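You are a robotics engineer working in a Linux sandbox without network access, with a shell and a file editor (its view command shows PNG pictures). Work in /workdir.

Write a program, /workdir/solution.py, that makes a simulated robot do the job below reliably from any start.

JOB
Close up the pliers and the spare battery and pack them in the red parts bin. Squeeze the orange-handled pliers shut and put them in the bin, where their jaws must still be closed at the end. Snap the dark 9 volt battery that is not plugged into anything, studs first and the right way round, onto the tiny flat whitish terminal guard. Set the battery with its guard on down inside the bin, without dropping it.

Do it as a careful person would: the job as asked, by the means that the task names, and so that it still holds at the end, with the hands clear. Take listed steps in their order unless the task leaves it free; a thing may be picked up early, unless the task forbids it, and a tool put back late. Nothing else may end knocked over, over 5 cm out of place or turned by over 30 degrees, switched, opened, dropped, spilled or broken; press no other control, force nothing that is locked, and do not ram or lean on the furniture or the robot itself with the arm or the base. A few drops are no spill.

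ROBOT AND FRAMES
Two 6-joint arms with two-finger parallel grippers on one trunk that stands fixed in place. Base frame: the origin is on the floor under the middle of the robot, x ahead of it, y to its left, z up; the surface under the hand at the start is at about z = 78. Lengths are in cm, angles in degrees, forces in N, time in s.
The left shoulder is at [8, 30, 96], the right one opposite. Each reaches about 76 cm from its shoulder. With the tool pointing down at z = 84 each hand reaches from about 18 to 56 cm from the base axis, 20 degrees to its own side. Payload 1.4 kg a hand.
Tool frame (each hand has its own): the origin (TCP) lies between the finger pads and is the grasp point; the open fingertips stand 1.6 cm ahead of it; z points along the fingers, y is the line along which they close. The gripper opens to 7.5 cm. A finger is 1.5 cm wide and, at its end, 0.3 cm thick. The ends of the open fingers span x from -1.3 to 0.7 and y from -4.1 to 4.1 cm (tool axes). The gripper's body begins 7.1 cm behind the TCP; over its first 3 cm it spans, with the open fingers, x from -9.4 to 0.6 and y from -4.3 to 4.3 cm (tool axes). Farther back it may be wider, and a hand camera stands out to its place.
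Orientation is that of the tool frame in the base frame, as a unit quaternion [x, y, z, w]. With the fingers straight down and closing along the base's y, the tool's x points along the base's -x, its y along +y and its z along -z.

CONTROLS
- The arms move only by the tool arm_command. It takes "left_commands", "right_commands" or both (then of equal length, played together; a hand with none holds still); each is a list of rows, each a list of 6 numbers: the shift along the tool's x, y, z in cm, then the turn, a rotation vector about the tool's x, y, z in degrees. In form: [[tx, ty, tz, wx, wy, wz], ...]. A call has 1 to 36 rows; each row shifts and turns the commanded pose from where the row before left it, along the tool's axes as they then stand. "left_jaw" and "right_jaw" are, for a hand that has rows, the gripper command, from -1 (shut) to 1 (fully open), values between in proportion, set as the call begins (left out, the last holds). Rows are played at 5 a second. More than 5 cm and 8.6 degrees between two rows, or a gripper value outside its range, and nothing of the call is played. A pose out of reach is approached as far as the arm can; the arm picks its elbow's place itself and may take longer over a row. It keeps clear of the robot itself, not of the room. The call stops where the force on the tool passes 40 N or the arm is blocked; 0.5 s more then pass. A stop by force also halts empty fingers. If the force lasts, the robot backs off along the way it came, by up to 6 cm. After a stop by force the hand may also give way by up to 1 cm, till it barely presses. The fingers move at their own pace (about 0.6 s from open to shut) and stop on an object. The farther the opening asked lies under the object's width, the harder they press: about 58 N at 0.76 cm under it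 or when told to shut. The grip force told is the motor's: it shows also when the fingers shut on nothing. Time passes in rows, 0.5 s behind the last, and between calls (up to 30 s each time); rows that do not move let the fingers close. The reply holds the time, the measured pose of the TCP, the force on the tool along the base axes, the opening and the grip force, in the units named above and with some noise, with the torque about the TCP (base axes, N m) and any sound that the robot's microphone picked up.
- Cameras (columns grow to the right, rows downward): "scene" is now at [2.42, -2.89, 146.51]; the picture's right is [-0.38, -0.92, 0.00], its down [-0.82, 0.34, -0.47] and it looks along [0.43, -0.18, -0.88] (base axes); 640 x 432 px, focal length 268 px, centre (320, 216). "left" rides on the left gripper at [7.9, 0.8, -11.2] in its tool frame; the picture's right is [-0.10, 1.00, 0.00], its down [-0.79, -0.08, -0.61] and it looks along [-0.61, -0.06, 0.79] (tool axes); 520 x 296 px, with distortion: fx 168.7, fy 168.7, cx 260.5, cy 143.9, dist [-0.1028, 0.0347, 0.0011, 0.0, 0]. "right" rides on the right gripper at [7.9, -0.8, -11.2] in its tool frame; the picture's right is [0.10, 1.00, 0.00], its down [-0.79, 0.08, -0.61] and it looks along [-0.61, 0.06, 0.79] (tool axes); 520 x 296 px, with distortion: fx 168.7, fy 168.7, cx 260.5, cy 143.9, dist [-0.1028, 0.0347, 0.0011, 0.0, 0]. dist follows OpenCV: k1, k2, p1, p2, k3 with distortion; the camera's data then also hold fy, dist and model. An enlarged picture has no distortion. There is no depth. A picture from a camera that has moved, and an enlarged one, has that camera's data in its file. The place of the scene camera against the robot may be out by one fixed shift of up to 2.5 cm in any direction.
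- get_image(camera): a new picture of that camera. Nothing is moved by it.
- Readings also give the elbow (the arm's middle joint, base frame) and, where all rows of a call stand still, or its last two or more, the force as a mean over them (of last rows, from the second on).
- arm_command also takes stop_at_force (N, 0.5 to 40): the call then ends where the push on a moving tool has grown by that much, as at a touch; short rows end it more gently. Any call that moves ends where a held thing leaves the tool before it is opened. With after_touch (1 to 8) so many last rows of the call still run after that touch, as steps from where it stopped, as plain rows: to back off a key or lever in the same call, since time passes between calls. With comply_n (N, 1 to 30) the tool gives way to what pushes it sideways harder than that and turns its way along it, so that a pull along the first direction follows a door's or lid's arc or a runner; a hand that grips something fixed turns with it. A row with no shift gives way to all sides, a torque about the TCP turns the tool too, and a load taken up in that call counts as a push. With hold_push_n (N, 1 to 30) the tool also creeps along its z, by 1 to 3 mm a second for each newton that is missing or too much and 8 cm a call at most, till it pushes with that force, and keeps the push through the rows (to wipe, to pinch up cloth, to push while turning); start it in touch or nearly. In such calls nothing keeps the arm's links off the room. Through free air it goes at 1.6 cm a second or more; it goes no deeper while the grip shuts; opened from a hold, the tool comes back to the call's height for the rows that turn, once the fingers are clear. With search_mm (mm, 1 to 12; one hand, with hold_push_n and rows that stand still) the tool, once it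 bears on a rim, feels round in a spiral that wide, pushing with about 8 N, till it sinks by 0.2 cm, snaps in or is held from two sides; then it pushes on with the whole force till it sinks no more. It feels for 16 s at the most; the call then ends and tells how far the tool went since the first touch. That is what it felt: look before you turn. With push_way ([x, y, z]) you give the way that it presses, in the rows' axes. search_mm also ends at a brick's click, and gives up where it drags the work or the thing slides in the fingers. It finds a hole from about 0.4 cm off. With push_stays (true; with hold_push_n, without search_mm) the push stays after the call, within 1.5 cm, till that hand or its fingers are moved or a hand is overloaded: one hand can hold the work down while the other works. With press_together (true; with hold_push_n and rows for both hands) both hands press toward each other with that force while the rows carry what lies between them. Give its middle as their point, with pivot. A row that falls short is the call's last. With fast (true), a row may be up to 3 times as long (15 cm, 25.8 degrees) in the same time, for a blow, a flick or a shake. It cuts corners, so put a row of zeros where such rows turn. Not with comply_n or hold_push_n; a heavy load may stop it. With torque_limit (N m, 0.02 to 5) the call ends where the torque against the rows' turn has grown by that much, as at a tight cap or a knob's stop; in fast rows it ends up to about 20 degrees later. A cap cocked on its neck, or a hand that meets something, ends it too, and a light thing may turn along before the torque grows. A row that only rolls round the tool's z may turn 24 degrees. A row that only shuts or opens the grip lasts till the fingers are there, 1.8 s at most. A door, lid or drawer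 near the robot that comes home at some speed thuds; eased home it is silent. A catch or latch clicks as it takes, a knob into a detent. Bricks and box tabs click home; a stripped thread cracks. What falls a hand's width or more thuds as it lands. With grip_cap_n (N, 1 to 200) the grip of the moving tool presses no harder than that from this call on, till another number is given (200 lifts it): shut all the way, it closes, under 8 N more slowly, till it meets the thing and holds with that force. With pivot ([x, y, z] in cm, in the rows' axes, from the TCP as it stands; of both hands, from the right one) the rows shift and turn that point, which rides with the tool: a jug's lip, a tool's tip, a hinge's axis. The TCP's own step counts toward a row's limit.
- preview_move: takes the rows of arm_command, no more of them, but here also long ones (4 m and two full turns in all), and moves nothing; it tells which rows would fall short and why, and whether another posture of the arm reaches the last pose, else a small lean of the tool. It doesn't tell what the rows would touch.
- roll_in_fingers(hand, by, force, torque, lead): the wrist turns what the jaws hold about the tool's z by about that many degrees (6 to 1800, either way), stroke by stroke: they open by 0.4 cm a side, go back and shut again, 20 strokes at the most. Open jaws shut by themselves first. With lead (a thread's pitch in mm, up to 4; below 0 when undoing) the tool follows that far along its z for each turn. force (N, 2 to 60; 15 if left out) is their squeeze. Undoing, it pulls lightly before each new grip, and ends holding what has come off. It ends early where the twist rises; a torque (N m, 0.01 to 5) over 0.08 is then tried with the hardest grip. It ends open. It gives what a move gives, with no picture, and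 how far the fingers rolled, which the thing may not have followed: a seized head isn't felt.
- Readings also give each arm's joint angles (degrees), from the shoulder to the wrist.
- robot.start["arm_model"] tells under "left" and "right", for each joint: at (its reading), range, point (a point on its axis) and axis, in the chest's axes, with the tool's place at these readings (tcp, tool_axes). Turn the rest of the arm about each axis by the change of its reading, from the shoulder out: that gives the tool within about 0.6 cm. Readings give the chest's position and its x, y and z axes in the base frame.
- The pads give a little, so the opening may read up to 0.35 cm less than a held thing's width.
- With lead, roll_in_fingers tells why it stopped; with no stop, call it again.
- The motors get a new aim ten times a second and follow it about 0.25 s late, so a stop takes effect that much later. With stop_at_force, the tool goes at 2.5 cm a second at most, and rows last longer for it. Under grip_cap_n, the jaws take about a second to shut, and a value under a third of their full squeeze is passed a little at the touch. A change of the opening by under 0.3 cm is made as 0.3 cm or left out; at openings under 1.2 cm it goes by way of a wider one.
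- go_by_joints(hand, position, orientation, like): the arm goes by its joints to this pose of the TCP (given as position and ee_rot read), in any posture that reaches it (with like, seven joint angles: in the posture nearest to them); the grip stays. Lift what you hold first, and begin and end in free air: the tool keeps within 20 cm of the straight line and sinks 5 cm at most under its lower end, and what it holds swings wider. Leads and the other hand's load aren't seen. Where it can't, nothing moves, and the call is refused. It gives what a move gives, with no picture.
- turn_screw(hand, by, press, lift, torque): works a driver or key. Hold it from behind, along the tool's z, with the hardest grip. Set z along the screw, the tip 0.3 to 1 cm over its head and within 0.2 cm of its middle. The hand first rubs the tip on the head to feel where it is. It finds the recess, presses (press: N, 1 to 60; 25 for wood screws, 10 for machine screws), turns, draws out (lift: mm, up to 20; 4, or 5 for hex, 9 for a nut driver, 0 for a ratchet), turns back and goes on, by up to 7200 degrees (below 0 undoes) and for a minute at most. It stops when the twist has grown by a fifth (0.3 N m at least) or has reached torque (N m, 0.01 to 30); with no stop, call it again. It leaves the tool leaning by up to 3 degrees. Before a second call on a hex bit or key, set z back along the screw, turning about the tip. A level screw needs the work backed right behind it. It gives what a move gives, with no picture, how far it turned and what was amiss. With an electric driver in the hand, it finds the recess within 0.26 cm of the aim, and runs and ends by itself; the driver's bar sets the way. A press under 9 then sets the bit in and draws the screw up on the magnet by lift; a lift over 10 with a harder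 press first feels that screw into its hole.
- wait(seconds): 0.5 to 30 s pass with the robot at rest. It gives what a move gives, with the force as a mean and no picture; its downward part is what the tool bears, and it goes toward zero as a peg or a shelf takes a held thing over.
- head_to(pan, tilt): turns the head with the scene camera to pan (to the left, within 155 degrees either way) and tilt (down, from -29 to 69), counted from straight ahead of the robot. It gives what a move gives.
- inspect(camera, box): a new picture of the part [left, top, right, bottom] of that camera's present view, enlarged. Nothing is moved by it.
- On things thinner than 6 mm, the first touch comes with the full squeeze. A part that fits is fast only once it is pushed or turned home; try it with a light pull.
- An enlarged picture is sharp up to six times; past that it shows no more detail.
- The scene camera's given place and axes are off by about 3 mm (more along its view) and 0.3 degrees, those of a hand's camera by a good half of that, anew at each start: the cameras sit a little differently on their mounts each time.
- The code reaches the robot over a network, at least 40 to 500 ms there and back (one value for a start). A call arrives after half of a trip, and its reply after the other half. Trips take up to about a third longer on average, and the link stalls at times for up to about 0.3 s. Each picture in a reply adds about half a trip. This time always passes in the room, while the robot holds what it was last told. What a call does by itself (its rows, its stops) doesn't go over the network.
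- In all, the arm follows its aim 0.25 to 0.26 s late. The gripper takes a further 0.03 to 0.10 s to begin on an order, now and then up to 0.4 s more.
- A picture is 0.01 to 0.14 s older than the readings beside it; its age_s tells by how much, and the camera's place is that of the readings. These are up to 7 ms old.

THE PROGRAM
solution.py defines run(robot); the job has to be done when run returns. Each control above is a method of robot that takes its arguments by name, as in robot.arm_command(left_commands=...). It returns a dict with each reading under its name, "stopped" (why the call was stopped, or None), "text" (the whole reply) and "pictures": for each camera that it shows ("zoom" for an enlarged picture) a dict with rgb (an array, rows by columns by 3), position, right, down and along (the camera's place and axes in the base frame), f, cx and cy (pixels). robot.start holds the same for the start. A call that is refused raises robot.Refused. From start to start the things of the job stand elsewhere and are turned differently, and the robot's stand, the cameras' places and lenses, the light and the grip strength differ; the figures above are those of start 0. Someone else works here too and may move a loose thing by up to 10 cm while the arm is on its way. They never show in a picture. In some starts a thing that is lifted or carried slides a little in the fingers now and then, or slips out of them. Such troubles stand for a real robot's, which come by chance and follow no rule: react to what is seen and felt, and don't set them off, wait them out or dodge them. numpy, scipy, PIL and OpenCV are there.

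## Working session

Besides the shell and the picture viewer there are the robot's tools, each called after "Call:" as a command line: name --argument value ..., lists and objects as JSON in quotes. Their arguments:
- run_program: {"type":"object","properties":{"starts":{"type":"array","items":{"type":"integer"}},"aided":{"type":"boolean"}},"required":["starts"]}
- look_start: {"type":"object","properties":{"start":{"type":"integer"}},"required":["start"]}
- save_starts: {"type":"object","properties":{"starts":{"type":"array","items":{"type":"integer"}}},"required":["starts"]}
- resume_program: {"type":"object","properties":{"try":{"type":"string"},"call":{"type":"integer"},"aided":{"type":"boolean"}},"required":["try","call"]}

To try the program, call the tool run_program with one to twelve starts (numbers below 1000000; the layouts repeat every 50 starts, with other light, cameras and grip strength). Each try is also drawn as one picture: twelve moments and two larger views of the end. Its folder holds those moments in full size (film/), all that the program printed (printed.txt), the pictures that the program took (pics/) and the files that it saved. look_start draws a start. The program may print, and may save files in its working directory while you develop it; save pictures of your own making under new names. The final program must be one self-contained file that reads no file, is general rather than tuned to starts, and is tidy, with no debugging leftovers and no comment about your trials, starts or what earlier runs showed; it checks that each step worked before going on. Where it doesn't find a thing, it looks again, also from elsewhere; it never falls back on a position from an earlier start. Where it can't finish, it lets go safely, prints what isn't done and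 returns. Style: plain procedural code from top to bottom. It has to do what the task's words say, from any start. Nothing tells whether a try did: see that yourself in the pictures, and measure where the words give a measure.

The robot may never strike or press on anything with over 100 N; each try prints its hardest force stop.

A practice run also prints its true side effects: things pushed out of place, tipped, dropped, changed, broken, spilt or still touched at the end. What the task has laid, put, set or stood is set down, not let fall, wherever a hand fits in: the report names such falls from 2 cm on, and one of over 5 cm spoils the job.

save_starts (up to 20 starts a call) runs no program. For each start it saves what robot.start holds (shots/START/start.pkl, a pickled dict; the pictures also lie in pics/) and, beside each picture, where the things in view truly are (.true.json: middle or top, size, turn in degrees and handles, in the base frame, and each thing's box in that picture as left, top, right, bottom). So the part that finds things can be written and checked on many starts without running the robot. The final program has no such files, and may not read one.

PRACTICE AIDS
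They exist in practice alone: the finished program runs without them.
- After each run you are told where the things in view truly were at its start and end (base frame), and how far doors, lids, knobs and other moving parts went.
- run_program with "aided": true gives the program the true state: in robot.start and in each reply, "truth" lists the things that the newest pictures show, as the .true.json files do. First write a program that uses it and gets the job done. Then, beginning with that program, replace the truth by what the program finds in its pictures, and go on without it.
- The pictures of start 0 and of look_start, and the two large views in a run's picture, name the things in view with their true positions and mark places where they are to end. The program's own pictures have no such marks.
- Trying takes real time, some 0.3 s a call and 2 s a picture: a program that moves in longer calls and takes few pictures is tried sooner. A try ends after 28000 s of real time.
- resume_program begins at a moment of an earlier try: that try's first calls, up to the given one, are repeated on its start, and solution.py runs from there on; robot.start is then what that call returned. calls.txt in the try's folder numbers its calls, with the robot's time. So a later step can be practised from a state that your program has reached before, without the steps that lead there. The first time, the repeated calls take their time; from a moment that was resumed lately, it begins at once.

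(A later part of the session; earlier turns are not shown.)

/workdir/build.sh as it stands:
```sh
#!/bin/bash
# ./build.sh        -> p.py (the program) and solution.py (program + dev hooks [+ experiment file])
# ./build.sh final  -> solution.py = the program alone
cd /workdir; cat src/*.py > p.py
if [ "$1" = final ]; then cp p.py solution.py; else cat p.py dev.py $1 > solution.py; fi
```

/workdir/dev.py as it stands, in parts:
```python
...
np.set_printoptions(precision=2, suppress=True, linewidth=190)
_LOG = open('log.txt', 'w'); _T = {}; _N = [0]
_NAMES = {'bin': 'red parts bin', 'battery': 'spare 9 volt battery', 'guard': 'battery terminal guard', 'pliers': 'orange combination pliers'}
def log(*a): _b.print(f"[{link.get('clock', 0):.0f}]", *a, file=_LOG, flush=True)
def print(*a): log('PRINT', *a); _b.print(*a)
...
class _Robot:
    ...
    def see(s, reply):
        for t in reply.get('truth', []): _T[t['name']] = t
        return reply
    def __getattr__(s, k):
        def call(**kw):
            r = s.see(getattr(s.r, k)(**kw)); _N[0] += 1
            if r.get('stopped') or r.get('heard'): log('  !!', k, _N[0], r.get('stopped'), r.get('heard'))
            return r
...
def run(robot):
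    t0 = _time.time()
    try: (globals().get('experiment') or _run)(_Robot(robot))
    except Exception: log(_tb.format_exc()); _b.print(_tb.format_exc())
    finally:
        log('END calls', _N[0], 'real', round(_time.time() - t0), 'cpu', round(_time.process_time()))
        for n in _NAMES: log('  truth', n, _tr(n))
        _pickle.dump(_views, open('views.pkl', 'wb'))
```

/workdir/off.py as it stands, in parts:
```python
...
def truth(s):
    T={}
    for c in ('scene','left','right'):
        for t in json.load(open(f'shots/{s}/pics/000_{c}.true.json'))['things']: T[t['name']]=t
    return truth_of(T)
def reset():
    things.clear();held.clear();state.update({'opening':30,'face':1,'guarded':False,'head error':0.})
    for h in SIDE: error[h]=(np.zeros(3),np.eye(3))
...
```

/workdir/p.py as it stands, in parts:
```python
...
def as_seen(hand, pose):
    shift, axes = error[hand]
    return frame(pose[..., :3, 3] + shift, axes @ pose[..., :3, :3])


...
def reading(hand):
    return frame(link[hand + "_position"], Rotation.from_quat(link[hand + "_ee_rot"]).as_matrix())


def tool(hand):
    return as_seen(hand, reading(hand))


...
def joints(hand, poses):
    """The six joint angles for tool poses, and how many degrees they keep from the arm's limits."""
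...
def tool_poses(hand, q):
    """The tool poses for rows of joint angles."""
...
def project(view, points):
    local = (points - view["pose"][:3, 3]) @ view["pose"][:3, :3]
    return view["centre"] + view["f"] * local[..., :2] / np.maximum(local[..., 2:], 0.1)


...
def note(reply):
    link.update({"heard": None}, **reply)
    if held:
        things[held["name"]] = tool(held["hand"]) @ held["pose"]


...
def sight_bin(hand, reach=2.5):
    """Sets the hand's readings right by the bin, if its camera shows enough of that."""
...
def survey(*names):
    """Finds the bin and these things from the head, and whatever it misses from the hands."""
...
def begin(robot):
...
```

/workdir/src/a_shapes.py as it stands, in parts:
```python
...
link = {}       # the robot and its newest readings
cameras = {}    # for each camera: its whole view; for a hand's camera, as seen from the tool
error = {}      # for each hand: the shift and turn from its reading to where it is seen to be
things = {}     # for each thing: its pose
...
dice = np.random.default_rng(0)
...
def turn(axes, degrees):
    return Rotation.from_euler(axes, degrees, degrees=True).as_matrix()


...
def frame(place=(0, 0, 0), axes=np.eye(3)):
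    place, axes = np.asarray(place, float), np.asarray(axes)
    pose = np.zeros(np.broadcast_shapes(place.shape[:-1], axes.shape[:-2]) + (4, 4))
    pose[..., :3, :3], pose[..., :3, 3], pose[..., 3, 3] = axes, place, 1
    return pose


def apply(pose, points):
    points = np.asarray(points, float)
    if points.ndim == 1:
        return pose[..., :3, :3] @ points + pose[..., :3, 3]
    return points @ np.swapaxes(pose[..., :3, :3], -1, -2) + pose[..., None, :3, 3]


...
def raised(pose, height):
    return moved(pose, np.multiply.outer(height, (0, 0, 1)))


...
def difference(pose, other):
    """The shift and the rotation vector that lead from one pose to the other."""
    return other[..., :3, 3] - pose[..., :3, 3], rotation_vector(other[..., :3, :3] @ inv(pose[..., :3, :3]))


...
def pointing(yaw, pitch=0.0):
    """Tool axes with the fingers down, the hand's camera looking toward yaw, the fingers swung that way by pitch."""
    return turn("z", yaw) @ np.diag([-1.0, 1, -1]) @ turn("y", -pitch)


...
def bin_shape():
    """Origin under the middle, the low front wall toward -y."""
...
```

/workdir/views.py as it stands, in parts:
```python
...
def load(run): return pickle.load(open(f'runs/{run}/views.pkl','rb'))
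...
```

View /workdir/v/b.png

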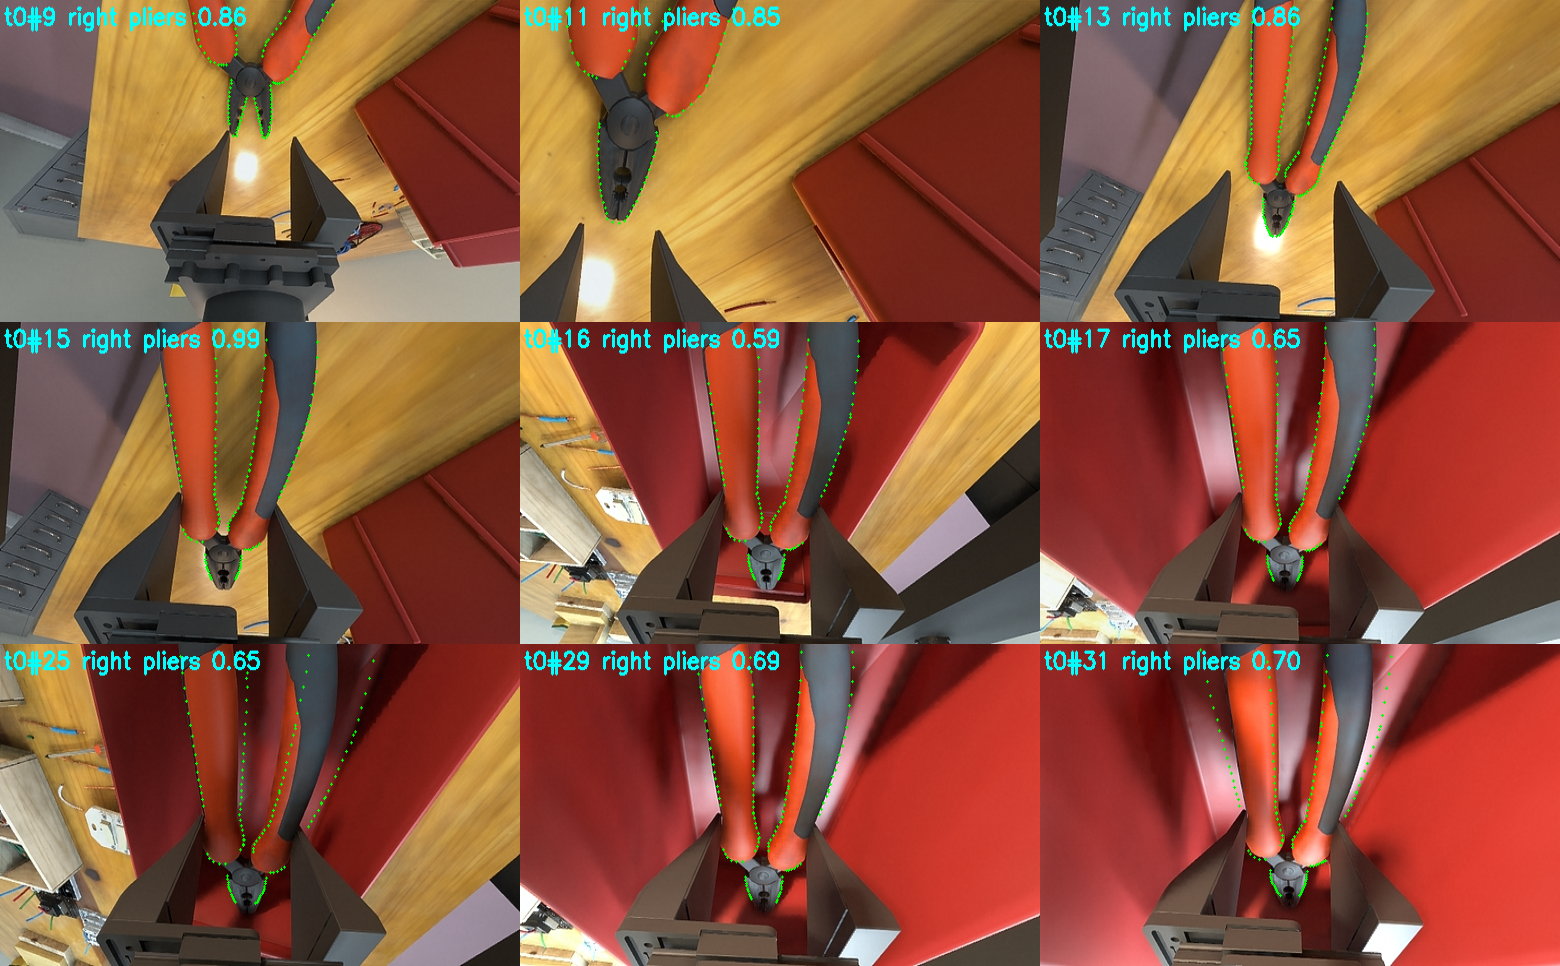

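View /workdir/v/a.png

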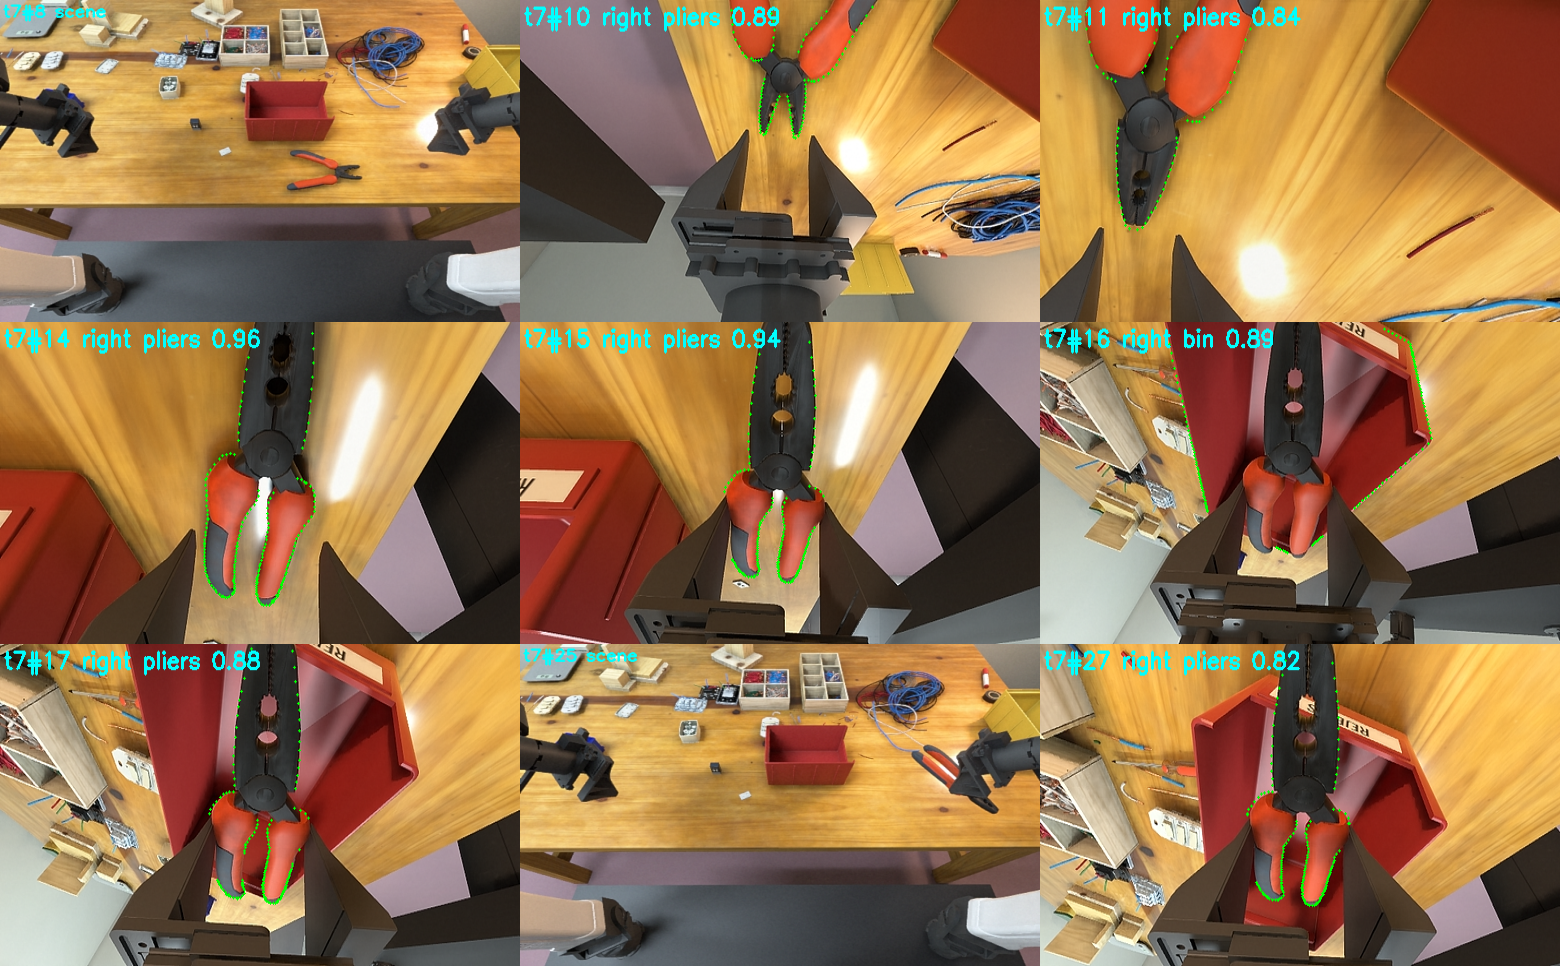

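```bash
cd /workdir && python3 - <<'EOF'
s=open('dev.py').read()
s=s.replace("""            r = s.see(getattr(s.r, k)(**kw)); _N[0] += 1
""","""            t = _time.time(); r = s.see(getattr(s.r, k)(**kw)); _N[0] += 1
            _C.setdefault(k, []).append(_time.time() - t)
            odd = [l for l in r.get('text', '').split('\\n') if not l.startswith(('left_', 'right_', 'clock', 'chest', 'head pan', 'truth')) and k != 'inspect']
            if odd: log('  text', _N[0], ' | '.join(odd)[:300])
""")
s=s.replace("_N = [0]","_N = [0]; _C = {}")
s=s.replace("'cpu', round(_time.process_time()))","'cpu', round(_time.process_time()), {k: (len(v), round(np.mean(v), 2)) for k, v in _C.items()})")
open('dev.py','w').write(s)
EOF
cat > x2.py <<'EOF'
def experiment(robot):
    begin(robot)
    survey()
    h='right';data=[];B=things['bin']
    def go(X):
        note(robot.go_by_joints(hand=h,position=X[:3,3].tolist(),orientation=Rotation.from_matrix(X[:3,:3]).as_quat().tolist()))
    def rec(tag,X,seen):
        data.append(dict(tag=tag,cmd=X,read=reading(h),q=link[h+'_joint angles'],seen=tool(h) if seen else None,F=link[h+'_contact_force']))
    n=0
    while n<18:
        X=frame((dice.uniform(28,58),dice.uniform(-38,5),dice.uniform(97,104)),turn('x',dice.uniform(-25,25))@turn('y',dice.uniform(-25,10))@pointing(dice.uniform(-100,150),dice.uniform(-10,35)))
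        if joints(h,as_seen(h,X))[1][0]<6: continue
        v=dict(cameras[h],pose=X@cameras[h]['pose'])
        u=project(v,apply(B,bin_shape()['points']))
        if ((u>10).all(1)&(u<(510,230)).all(1)).mean()<0.8: continue
        n+=1;go(X);rec('pose',X,sight_bin(h,4.0))
    # open loop up and down at a stretched pose, away from the bin
    error[h]=(np.zeros(3),np.eye(3))
    for q in ([-5,60,40,70,15,-65],[-5,70,25,70,15,-65]):
        X=tool_poses(h,np.array(q,float))[0];go(X);rec('go',X,False)
        for dz in [-1]*5+[1]*4:
            step=X[:3,:3].T@(0,0,dz);X=raised(X,dz)
            note(robot.arm_command(right_commands=[[*step,0,0,0]]));rec('step',X,False)
    _pickle.dump((data,B,robot.start['arm_model']),open('data.pkl','wb'))
EOF
./build.sh x2.py; python3 -c "
from off import *
reset()
for q in ([-5,60,40,70,15,-65],[-5,70,25,70,15,-65]): print(tool_poses('right',np.array(q,float))[0][:3,3])"
```

```text
[ 58.3 -34.1  86.4]
[ 62.1 -34.5  84.7]
```

```bash
cd /workdir && sed -i 's/\[-5,60,40,70,15,-65\],\[-5,70,25,70,15,-65\]/[-5,56,40,72,15,-65],[-5,64,25,74,15,-65]/' x2.py && ./build.sh x2.py
```

```text
(no output)
```

Call:
run_program --starts '[7,0,13]' --aided true

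```text
start 7: the program ran to its end; ended at 55 s after 69 calls; force stops 0; side effects: none; picture: runs/015_start7/film.png
truly, at the start (base frame, cm): pliers handle middle [33.9, -15.1, 78.9], turned to 30.0 degrees (shut 0.0, open 30.0); orange combination pliers middle [39.0, -17.2, 78.9], turned -106.0 degrees; battery terminal guard middle [44.0, 10.8, 78.3], turned -63.0 degrees; spare 9 volt battery middle [53.0, 20.0, 80.3], turned -90.0 degrees; short red wire middle [59.5, -26.6, 78.2], turned -116.0 degrees; red parts bin middle [55.0, -7.0, 84.2], turned 0.0 degrees; cream surface socket middle [69.9, 30.8, 80.0], turned -84.0 degrees; light blue cable middle [72.6, -35.9, 78.8]; white cable middle [75.4, -40.0, 79.2]; clear-handled screwdriver middle [73.4, -5.5, 78.8], turned 17.0 degrees; tall blue housing middle [61.5, 63.5, 81.2], turned -104.0 degrees; white triple switch middle [71.9, 4.1, 79.2], turned -93.0 degrees; dark blue cable middle [80.2, -41.0, 78.3]; white switch first rocker middle [73.9, 4.0, 80.4], turned to -7.0 degrees (shut -7.0, open 7.0)
truly, at the end (base frame, cm): pliers handle middle [33.9, -15.1, 78.9], turned to 30.0 degrees (shut 0.0, open 30.0); orange combination pliers middle [39.0, -17.2, 78.9], turned -106.0 degrees; battery terminal guard middle [44.0, 10.8, 78.3], turned -63.0 degrees; short red wire middle [59.5, -26.6, 78.2], turned -116.0 degrees; light blue cable middle [72.6, -35.9, 78.8]; white cable middle [75.4, -40.0, 79.2]; short red wire middle [75.0, -25.4, 78.2], turned 153.0 degrees; blue insulation offcut middle [77.5, -24.8, 78.2], turned 130.0 degrees; dark blue cable middle [80.2, -41.0, 78.3]; copper snippet middle [79.7, -24.6, 78.1], turned -78.0 degrees; short red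 wire middle [78.4, -21.4, 78.1], turned -59.0 degrees; dark red cable middle [81.3, -43.9, 78.8]; short red wire middle [82.0, -26.5, 78.2], turned -93.0 degrees; royal blue cable middle [85.2, -47.3, 80.2]; black wire coil middle [85.4, -47.4, 80.1]; royal blue wire coil middle [86.2, -46.0, 80.4]
truly, parts that move: pliers handle turns from 0 (shut) to 30 (open) degrees: 30 at the start, 30 to 30 on the way, 30 at the end; white switch first rocker turns from -7 (shut) to 7 (open) degrees: -7 at the start, -7 to -7 on the way, -7 at the end; white switch third rocker turns from -7 (shut) to 7 (open) degrees: 7 at the start, 7 to 7 on the way, 7 at the end; white switch second rocker turns from -7 (shut) to 7 (open) degrees: 7 at the start, 7 to 7 on the way, 7 at the end

start 0: the program ran to its end; ended at 67 s after 72 calls; force stops 0; side effects: none; picture: runs/015_start0/film.png
truly, at the start (base frame, cm): pliers handle middle [27.3, -20.6, 78.9], turned to 30.0 degrees (shut 0.0, open 30.0); orange combination pliers middle [32.5, -18.9, 78.9], turned -66.0 degrees; battery terminal guard middle [35.0, 15.4, 78.3], turned 137.0 degrees; spare 9 volt battery middle [48.0, 20.0, 80.3], turned -90.0 degrees; short red wire middle [54.5, -26.6, 78.2], turned -116.0 degrees; cream surface socket middle [64.9, 30.8, 80.0], turned -84.0 degrees; red parts bin middle [50.0, -7.0, 84.2], turned 0.0 degrees; light blue cable middle [67.6, -35.9, 78.8]; white cable middle [70.4, -40.0, 79.2]; clear-handled screwdriver middle [68.4, -5.5, 78.8], turned 17.0 degrees; white switch third rocker middle [65.0, 4.2, 80.4], turned to 7.0 degrees (shut -7.0, open 7.0); tall blue housing middle [56.5, 63.5, 81.2], turned -104.0 degrees; white switch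 second rocker middle [66.9, 4.1, 80.4], turned to 7.0 degrees (shut -7.0, open 7.0); white triple switch middle [66.9, 4.1, 79.2], turned -93.0 degrees; dark blue cable middle [75.2, -41.0, 78.3]; white switch first rocker middle [68.9, 4.0, 80.4], turned to -7.0 degrees (shut -7.0, open 7.0)
truly, at the end (base frame, cm): pliers handle middle [27.3, -20.6, 78.9], turned to 30.0 degrees (shut 0.0, open 30.0); orange combination pliers middle [32.5, -18.9, 78.9], turned -66.0 degrees; reject bin top [50.0, -7.0, 78.4], turned 0.0 degrees; battery terminal guard middle [35.0, 15.4, 78.3], turned 137.0 degrees; light blue cable middle [67.6, -35.9, 78.8]; white cable middle [70.4, -40.0, 79.2]; short red wire middle [54.5, -26.6, 78.2], turned -116.0 degrees; short red wire middle [70.0, -25.4, 78.2], turned 153.0 degrees; blue insulation offcut middle [65.1, -19.8, 78.2], turned 136.0 degrees; copper snippet middle [65.8, -19.8, 78.1], turned -56.0 degrees; dark blue cable middle [75.2, -41.0, 78.3]; red insulation offcut middle [70.5, -20.3, 78.2], turned 136.0 degrees; copper snippet middle [67.2, -18.6, 78.1], turned 131.0 degrees; dark red cable middle [76.3, -43.9, 78.8]; short red wire middle [77.0, -26.5, 78.2], turned -93.0 degrees; copper snippet middle [71.3, -19.0, 78.1], turned -107.0 degrees
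truly, parts that move: pliers handle turns from 0 (shut) to 30 (open) degrees: 30 at the start, 30 to 30 on the way, 30 at the end; white switch third rocker turns from -7 (shut) to 7 (open) degrees: 7 at the start, 7 to 7 on the way, 7 at the end; white switch second rocker turns from -7 (shut) to 7 (open) degrees: 7 at the start, 7 to 7 on the way, 7 at the end; white switch first rocker turns from -7 (shut) to 7 (open) degrees: -7 at the start, -7 to -7 on the way, -7 at the end

start 13: the program ran to its end; ended at 52 s after 67 calls; force stops 0; side effects: none; picture: runs/015_start13/film.png
truly, at the start (base frame, cm): pliers handle middle [33.1, -18.4, 78.9], turned to 30.0 degrees (shut 0.0, open 30.0); orange combination pliers middle [38.4, -17.1, 78.9], turned -70.0 degrees; battery terminal guard middle [42.5, 7.8, 78.3], turned 4.0 degrees; spare 9 volt battery middle [53.0, 15.0, 80.3], turned -90.0 degrees; short red wire middle [59.5, -31.6, 78.2], turned -116.0 degrees; red parts bin middle [55.0, -12.0, 84.2], turned 0.0 degrees; cream surface socket middle [69.9, 25.8, 80.0], turned -84.0 degrees; light blue cable middle [72.6, -40.9, 78.8]; clear-handled screwdriver middle [73.4, -10.5, 78.8], turned 17.0 degrees; tall blue housing middle [61.5, 58.5, 81.2], turned -104.0 degrees; white cable middle [75.4, -45.0, 79.2]; single-stripped blue lead middle [76.2, -8.0, 78.2], turned 179.0 degrees; white switch third rocker middle [70.0, -0.8, 80.4], turned to 7.0 degrees (shut -7.0, open 7.0); white switch second rocker middle [71.9, -0.9, 80.4], turned to 7.0 degrees (shut -7.0, open 7.0); white triple switch middle [71.9, -0.9, 79.2], turned -93.0 degrees; dark blue cable middle [80.2, -46.0, 78.3]
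truly, at the end (base frame, cm): pliers handle middle [33.1, -18.4, 78.9], turned to 30.0 degrees (shut 0.0, open 30.0); orange combination pliers middle [38.4, -17.1, 78.9], turned -70.0 degrees; battery terminal guard middle [42.5, 7.8, 78.3], turned 4.0 degrees; short red wire middle [59.5, -31.6, 78.2], turned -116.0 degrees; light blue cable middle [72.6, -40.9, 78.8]; short red wire middle [75.0, -30.4, 78.2], turned 153.0 degrees; white cable middle [75.4, -45.0, 79.2]; short red wire middle [82.0, -31.5, 78.2], turned -93.0 degrees; red parts bin middle [55.0, -12.0, 84.2], turned 0.0 degrees; dark blue cable middle [80.2, -46.0, 78.3]; clear-handled screwdriver middle [73.4, -10.5, 78.8], turned 17.0 degrees; dark red cable middle [81.3, -48.9, 78.8]; dark red wire coil middle [88.7, -41.3, 78.7]; royal blue cable middle [85.2, -52.3, 80.2]; single-stripped white lead middle [71.5, -6.3, 78.2], turned -168.0 degrees; half-stripped blue wire middle [79.6, -11.1, 78.2], turned -176.0 degrees
truly, parts that move: pliers handle turns from 0 (shut) to 30 (open) degrees: 30 at the start, 30 to 30 on the way, 30 at the end; white switch third rocker turns from -7 (shut) to 7 (open) degrees: 7 at the start, 7 to 7 on the way, 7 at the end; white switch second rocker turns from -7 (shut) to 7 (open) degrees: 7 at the start, 7 to 7 on the way, 7 at the end; white switch first rocker turns from -7 (shut) to 7 (open) degrees: -7 at the start, -7 to -7 on the way, -7 at the end
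```

```bash
cd /workdir; grep -h "END\|text" runs/015_start*/log.txt | cut -c1-330 | awk '!s[$2 $4 $5 $6]++' | head -20; cat > t11.py <<'EOF'
from off import *
np.set_printoptions(precision=2)
reset()
for s in (7,0,13):
    data,B,model=pickle.load(open(f'runs/015_start{s}/data.pkl','rb'));shift=B[:3,3]-truth(s)['bin'][:3,3];print(s,shift)
    for d in data:
        qc=joints('right',d['cmd'])[0][0];qr=joints('right',d['read'])[0][0];qm=np.array(d['q'])[[0,1,3,4,5,6]];qm[4]=90-qm[4]
        if d['tag']=='pose' and s!=13:
            e=difference(d['read'],d['seen']) if d['seen'] is not None else None
            print(qm.round(),'lag',qm-qc, 'err',*( (e[0]-shift,e[1],'tool',e[1]@d['read'][:3,:3]) if e else ()))
        elif d['tag']!='pose' and s==7: print(d['tag'],qm,'lag',qm-qc,'ikdiff',qr-qm,'cart',*difference(d['cmd'],d['read']),d['F'])
EOF
python3 t11.py
```

```text
[1]   text 2 taken
[1]   text 3 left joints allow a turn about the tool's z of: [70.0, -170.0]
[9]   text 9 right joints allow a turn about the tool's z of: [170.0, -80.0]
[67] END calls 72 real 102 cpu 2 {'head_to': (1, np.float64(2.04)), 'get_image': (1, np.float64(0.94)), 'arm_command': (27, np.float64(1.4)), 'inspect': (23, np.float64(0.88)), 'go_by_joints': (20, np.float64(1.96))}
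[52] END calls 67 real 87 cpu 3 {'head_to': (1, np.float64(1.65)), 'get_image': (1, np.float64(0.86)), 'arm_command': (22, np.float64(1.33)), 'inspect': (23, np.float64(0.62)), 'go_by_joints': (20, np.float64(1.96))}
[55] END calls 69 real 90 cpu 3 {'head_to': (1, np.float64(1.9)), 'get_image': (1, np.float64(0.76)), 'arm_command': (24, np.float64(1.38)), 'inspect': (23, np.float64(0.68)), 'go_by_joints': (20, np.float64(1.85))}
7 [-1.48 -0.87  0.  ]
[ 27.  18.  78.  56.  -6. -83.] lag [-0.02 -0.73  0.62 -0.31  0.54  0.26] err [0.95 0.02 0.56] [-2.8   5.93 -0.47] tool [-6.51  0.85 -0.22]
[ 16.   3.  91.  63.  18. -21.] lag [ 0.22  0.5  -0.37 -0.24 -0.33 -0.29] err [-0.31 -0.35 -0.32] [-0.88  1.46 -0.65] tool [0.1  1.58 0.91]
[  9.  22.  74.  68.  12. -42.] lag [ 0.11 -0.4   0.65 -0.56  0.51  0.21] err [ 0.04 -0.24 -0.18] [-0.27  2.28 -0.54] tool [-1.38  1.63  1.  ]
[ -4.  -4. 108.  71.  23.  33.] lag [ 0.44  0.56 -0.28 -0.09 -0.51  0.14] err [-0.29  0.55  0.07] [-1.64  1.6  -1.16] tool [ 2.07 -0.19  1.5 ]
[  3.  33.  63.  58.   6. -37.] lag [-0.38 -0.71  0.41 -0.25  0.51  0.11] err [-1.08 -0.18 -0.26] [ 0.25  0.01 -2.39] tool [0.78 0.31 2.25]
[ 27. -25. 132.  20.   4.  12.] lag [-0.17  0.56 -0.44  0.38  0.03 -0.13] err [-0.13 -0.44 -0.92] [-0.4   1.   -0.87] tool [0.83 0.88 0.67]
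[-14.  22.  68.  74.  21. -43.] lag [ 0.02 -0.68  0.54 -0.43 -0.29  0.23] err [-0.24  0.06 -0.39] [ 0.6   1.74 -0.73] tool [-0.95  1.08  1.35]
[  0.  35.  52.  72.  -2. -71.] lag [-0.13 -0.93  0.67 -0.29  0.36  0.29] err [-0.   -0.22 -0.71] [ 1.11  2.1  -0.77] tool [-2.26 -0.02  1.06]
[  9.  14.  80.  66.  -7. -30.] lag [-0.1   0.64 -0.74  0.85  0.21 -0.16] err [-0.13 -0.52 -0.43] [ 0.54  1.23 -0.72] tool [-1.    0.86  0.77]
[ 22.  25.  71.  60.   2. -56.] lag [-0.17 -0.72  0.53 -0.05 -0.15  0.36] err [ 0.07 -0.63 -0.47] [ 0.26  1.93 -0.66] tool [-1.71  0.43  1.04]
[-12.   2.  94.  69.  17.   0.] lag [ 0.19  0.38 -0.55 -0.34 -0.79 -0.03] err [-0.3   0.24 -0.04] [-0.42  1.61 -0.85] tool [0.95 1.23 1.04]
[ 16.  36.  56.  67.  -6. -32.] lag [ 0.03 -0.53  0.33 -0.52  0.28  0.33] err [-0.05 -0.24 -0.47] [ 0.71  1.16 -0.44] tool [-1.18  0.43  0.68]
[ 6.  4. 94. 63.  2. 12.] lag [ 0.28  0.73 -0.56  0.74 -0.41 -0.35] err [-0.29  0.1  -0.33] [-0.67  0.88 -0.78] tool [0.95 0.76 0.59]
[30. 12. 86. 60. 10. 32.] lag [ 0.02 -0.68  0.5  -0.18 -0.39  0.09] err [-0.25 -0.38 -0.09] [-1.9   0.95 -1.  ] tool [2.12 0.62 0.78]
[ 45.  22.  79.  78. -16.  90.] lag [-0.14 -0.67  0.37 -0.27  0.21 -0.22] err [ 0.27 -0.58  0.16] [-2.    0.01 -0.8 ] tool [ 1.57 -1.44  0.33]
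[ 10. -11. 103.  63.   8. -44.] lag [ 0.42  0.44 -0.28  0.29 -0.49  0.23] err [-0.3  -0.33 -0.2 ] [-0.63  1.72 -0.73] tool [-0.76  1.66  0.76]
[ 13. -10. 100.  72.   1.  -2.] lag [-0.16 -0.12  0.22 -0.22  0.14 -0.29] err [-0.37 -0.43 -0.5 ] [-0.48  0.53 -0.85] tool [0.57 0.63 0.71]
[ 34.   7.  96.  72. -18. -25.] lag [-0.12 -0.69  0.57 -0.3   0.38  0.27] err [ 0.35 -0.65 -0.42] [-0.59  0.43 -0.45] tool [-0.07  0.84  0.19]
go [ -5.3  55.7  41.3  71.2  14.5 -64.7] lag [-0.3 -0.3  1.3 -0.8 -0.5  0.3] ikdiff [ 0.03 -0.04  0.1  -0.04 -0.08  0.05] cart [-0.18 -0.39 -0.35] [-0.47  0.35 -0.72] [7.3, -2.0, 0.7]
step [ -5.1  56.   43.9  69.1  14.5 -64.7] lag [-0.1   0.52  0.65 -0.16 -0.5   0.3 ] ikdiff [-0.02 -0.16  0.17 -0.16  0.02  0.03] cart [-0.27 -0.22 -0.7 ] [-0.33  0.97 -0.53] [9.2, -1.1, 0.9]
step [ -5.1  55.9  46.4  66.7  14.5 -64.7] lag [-0.1   0.69  0.35 -0.05 -0.5   0.3 ] ikdiff [-0.04 -0.02  0.08 -0.05  0.05 -0.  ] cart [-0.28 -0.22 -0.8 ] [-0.29  1.12 -0.51] [0.2, 0.1, -0.5]
step [ -5.1  55.9  48.3  64.5  14.5 -64.7] lag [-0.1   0.79 -0.19  0.1  -0.5   0.3 ] ikdiff [-0.02 -0.17  0.35 -0.2   0.   -0.01] cart [-0.17 -0.23 -0.62] [-0.36  0.79 -0.5 ] [13.7, -3.2, 0.5]
step [ -5.1  55.8  50.7  62.3  14.5 -64.7] lag [-0.1   0.62  0.06  0.12 -0.5   0.3 ] ikdiff [ 0.01 -0.12  0.25 -0.26 -0.    0.02] cart [-0.21 -0.2  -0.59] [-0.36  0.79 -0.5 ] [12.9, -1.9, 0.3]
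step [ -5.1  55.7  53.   60.   14.5 -64.7] lag [-0.1   0.33  0.44 -0.07 -0.5   0.3 ] ikdiff [-0.03  0.03 -0.05  0.09  0.1  -0.12] cart [-0.29 -0.2  -0.51] [-0.28  0.85 -0.38] [12.1, -1.6, 0.3]
step [ -5.1  55.4  52.5  61.1  14.5 -64.7] lag [-0.1   0.22  1.86 -1.08 -0.5   0.3 ] ikdiff [-0.02  0.01  0.06 -0.04  0.05 -0.08] cart [-0.46 -0.19 -1.09] [-0.31  1.12 -0.41] [-1.0, 0.3, -1.8]
step [ -5.1  55.3  49.7  63.5  14.5 -64.7] lag [-0.1   0.19  1.21 -0.9  -0.5   0.3 ] ikdiff [ 0.02 -0.09  0.19 -0.16  0.03 -0.03] cart [-0.2  -0.18 -0.72] [-0.36  0.54 -0.43] [-3.2, 0.9, -2.6]
step [ -5.1  55.1  48.   65.6  14.5 -64.7] lag [-0.1  -0.11  1.95 -1.15 -0.5   0.3 ] ikdiff [-0.03  0.03 -0.09  0.07  0.01 -0.12] cart [-0.33 -0.23 -0.8 ] [-0.38  0.79 -0.4 ] [4.2, -0.7, -0.8]
step [ -5.1  54.9  45.2  67.9  14.5 -64.7] lag [-0.1  -0.58  1.95 -1.36 -0.5   0.3 ] ikdiff [ 0.02 -0.06  0.16 -0.09  0.05 -0.03] cart [-0.16 -0.18 -0.4 ] [-0.38  0.11 -0.42] [-0.9, -0.9, -0.2]
go [ -5.   64.6  23.5  74.7  14.8 -64.8] lag [-0.   0.6 -1.5  0.7 -0.2  0.2] ikdiff [-0.01 -0.32  0.57 -0.32 -0.01 -0.08] cart [ 0.08 -0.07  0.19] [-0.19 -0.23 -0.18] [-8.2, 0.5, -1.5]
step [ -5.   63.4  30.3  70.6  14.7 -64.8] lag [-0.    1.33 -0.8   0.77 -0.3   0.2 ] ikdiff [ 0.02 -0.11  0.31 -0.2   0.07  0.02] cart [-0.25 -0.02 -0.93] [-0.04  1.36 -0.25] [13.5, -2.4, 0.3]
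step [ -5.   62.3  34.9  67.1  14.7 -64.8] lag [-0.    1.24 -0.46  0.52 -0.3   0.2 ] ikdiff [ 0.   -0.08  0.15 -0.05 -0.08 -0.02] cart [-0.28 -0.08 -0.97] [-0.19  1.4  -0.27] [12.6, -1.6, 1.2]
step [ -5.1  61.2  39.   64.1  14.7 -64.8] lag [-0.1   0.71  0.27  0.32 -0.3   0.2 ] ikdiff [ 0.03  0.06 -0.11  0.06  0.1  -0.07] cart [-0.37 -0.09 -0.84] [-0.04  1.36 -0.25] [12.1, -2.6, 0.8]
step [ -5.   61.2  41.4  61.8  14.7 -64.8] lag [-0.    0.99 -0.14  0.55 -0.3   0.2 ] ikdiff [-0.04  0.03 -0.05  0.03  0.03 -0.06] cart [-0.37 -0.08 -0.9 ] [-0.1   1.46 -0.25] [-3.6, 0.3, -0.9]
step [ -5.1  61.2  43.1  59.8  14.7 -64.9] lag [-0.1   1.06 -0.84  0.88 -0.3   0.1 ] ikdiff [ 0.03 -0.02  0.04 -0.03 -0.03  0.04] cart [-0.25 -0.14 -0.62] [-0.17  1.15 -0.3 ] [3.2, -0.7, -0.1]
step [ -5.   60.9  42.   61.1  14.7 -64.8] lag [-0.    0.69  0.46 -0.15 -0.3   0.2 ] ikdiff [-0.02  0.03  0.07 -0.12  0.02  0.02] cart [-0.26 -0.07 -0.93] [-0.12  1.05 -0.3 ] [11.0, -2.2, -0.7]
step [ -5.1  60.7  39.6  63.3  14.7 -64.8] lag [-0.1   0.21  0.87 -0.48 -0.3   0.2 ] ikdiff [ 0.04  0.16 -0.3   0.21 -0.01 -0.05] cart [-0.19 -0.13 -0.62] [-0.19  0.72 -0.29] [-5.2, -0.1, -1.4]
step [ -5.   60.4  36.2  66.1  14.7 -64.8] lag [-0.   -0.66  0.84 -0.48 -0.3   0.2 ] ikdiff [-0.02 -0.32  0.65 -0.37  0.   -0.1 ] cart [-0.07 -0.1   0.2 ] [-0.28 -0.29 -0.21] [-14.7, 1.4, -2.6]
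step [ -5.   60.8  32.6  68.9  14.7 -64.8] lag [-0.   -1.27  1.5  -0.93 -0.3   0.2 ] ikdiff [-0.01 -0.25  0.5  -0.33 -0.01  0.07] cart [ 0.   -0.09  0.48] [-0.28 -0.69 -0.35] [-7.4, 1.0, -0.2]
0 [-0.83  0.6   0.  ]
[ 27.  18.  78.  56.  -6. -83.] lag [-0.12 -0.43  0.32  0.39  0.54  0.06] err [0.52 0.79 1.02] [ 2.85  3.74 -3.78] tool [-2.83 -1.66  5.06]
[ 16.   3.  91.  62.  18. -21.] lag [ 0.12  0.5  -0.67 -0.44 -0.13 -0.29] err [-0.68  0.38  0.56] [ 3.88 -1.13 -4.1 ] tool [-0.09 -3.95  4.19]
[  9.  21.  74.  68.  12. -42.] lag [ 0.01 -0.6   0.75 -0.36  0.31  0.31] err [-0.16  0.2   0.2 ] [ 3.7  -1.61 -4.75] tool [ 0.72 -3.73  4.94]
[ -4.  -4. 108.  70.  23.  33.] lag [ 0.24  0.56 -0.68 -0.59 -0.51 -0.26] err [-0.16  0.16  0.35] [ 0.75 -2.28 -5.27] tool [-2.57 -3.22  4.07]
[  3.  33.  62.  59.   5. -37.] lag [-0.18 -0.51 -0.49  0.95  0.31  0.11] err [-0.24 -0.09  0.31] [ 4.34 -2.71 -4.76] tool [ 0.69 -3.87  5.77]
[-14.  24.  68.  74.  21. -42.] lag [ 0.02  0.32  0.54 -0.93 -0.49  0.43] err [-0.11 -0.5   0.06] [ 2.71 -2.13 -5.08] tool [ 0.96 -3.67  4.82]
[  1.  36.  50.  73.  -2. -71.] lag [-0.03 -0.33 -0.73  1.21  0.36  0.19] err [-0.93  0.73  0.98] [ 1.8  -4.66 -5.14] tool [ 4.3  -1.29  5.59]
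[  9.  14.  81.  65.  -7. -30.] lag [-0.1   0.74 -0.34  0.15  0.41 -0.56] err [-0.61  0.07  0.03] [ 4.52 -4.66 -4.89] tool [ 0.72 -4.85  6.48]
[ 22.  25.  71.  60.   2. -56.] lag [-0.27 -0.52  0.53  0.45  0.05  0.16] err [-0.95  0.24  0.23] [ 5.06 -2.45 -4.69] tool [ 2.74 -3.71  5.69]
[-12.   2.  94.  69.  17.   0.] lag [ 0.09  0.48 -0.05 -0.64 -0.29 -0.23] err [-0.1  -0.34  0.33] [ 2.19 -3.13 -4.76] tool [-1.53 -4.07  4.29]
[ 16.  36.  55.  68.  -6. -32.] lag [-0.07 -0.53 -0.57  1.38  0.68  0.13] err [-0.4   0.21 -0.1 ] [ 5.85 -3.56 -4.9 ] tool [ 0.14 -5.08  6.72]
[ 6.  4. 95. 62.  2. 12.] lag [ 0.08  0.73  0.24 -0.46 -0.31 -0.15] err [-0.18  0.31  0.13] [ 3.77 -4.04 -4.74] tool [-2.5  -4.18  5.41]
[30. 12. 86. 60. 10. 32.] lag [-0.18 -0.48  0.5   0.22 -0.39 -0.41] err [-1.18  0.68  0.6 ] [ 3.6  -2.03 -4.85] tool [-2.5  -3.63  4.6 ]
[ 45.  22.  79.  78. -16.  90.] lag [-0.24 -0.67  0.47 -0.27  0.51 -0.52] err [-0.42  0.82  0.28] [ 4.34 -2.45 -5.64] tool [-3.06  1.14  6.78]
[ 10. -11. 103.  63.   8. -44.] lag [ 0.02  0.54 -0.48  0.29 -0.19  0.13] err [-0.19 -0.03  0.57] [ 4.43 -1.58 -4.35] tool [ 0.72 -3.53  5.3 ]
[ 13. -10. 101.  72.   1.  -2.] lag [-0.16 -0.12  0.32 -0.32  0.14 -0.39] err [-0.52  0.29  0.05] [ 4.   -3.74 -5.06] tool [-1.25 -4.67  5.68]
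[ 34.   7.  96.  72. -18. -25.] lag [-0.12 -0.29  0.37  0.2   0.38  0.27] err [-1.    0.34  0.2 ] [ 3.45 -3.43 -6.21] tool [ 0.68 -2.56  7.44]
[ 15.   7.  91.  70. -12. -92.] lag [ 0.02 -0.01  0.19  0.3  -0.18  0.22] err [-0.64 -0.25 -0.23] [ 4.61 -4.01 -5.56] tool [ 3.74 -2.21  7.03]
13 [1.42 0.63 0.  ]
```

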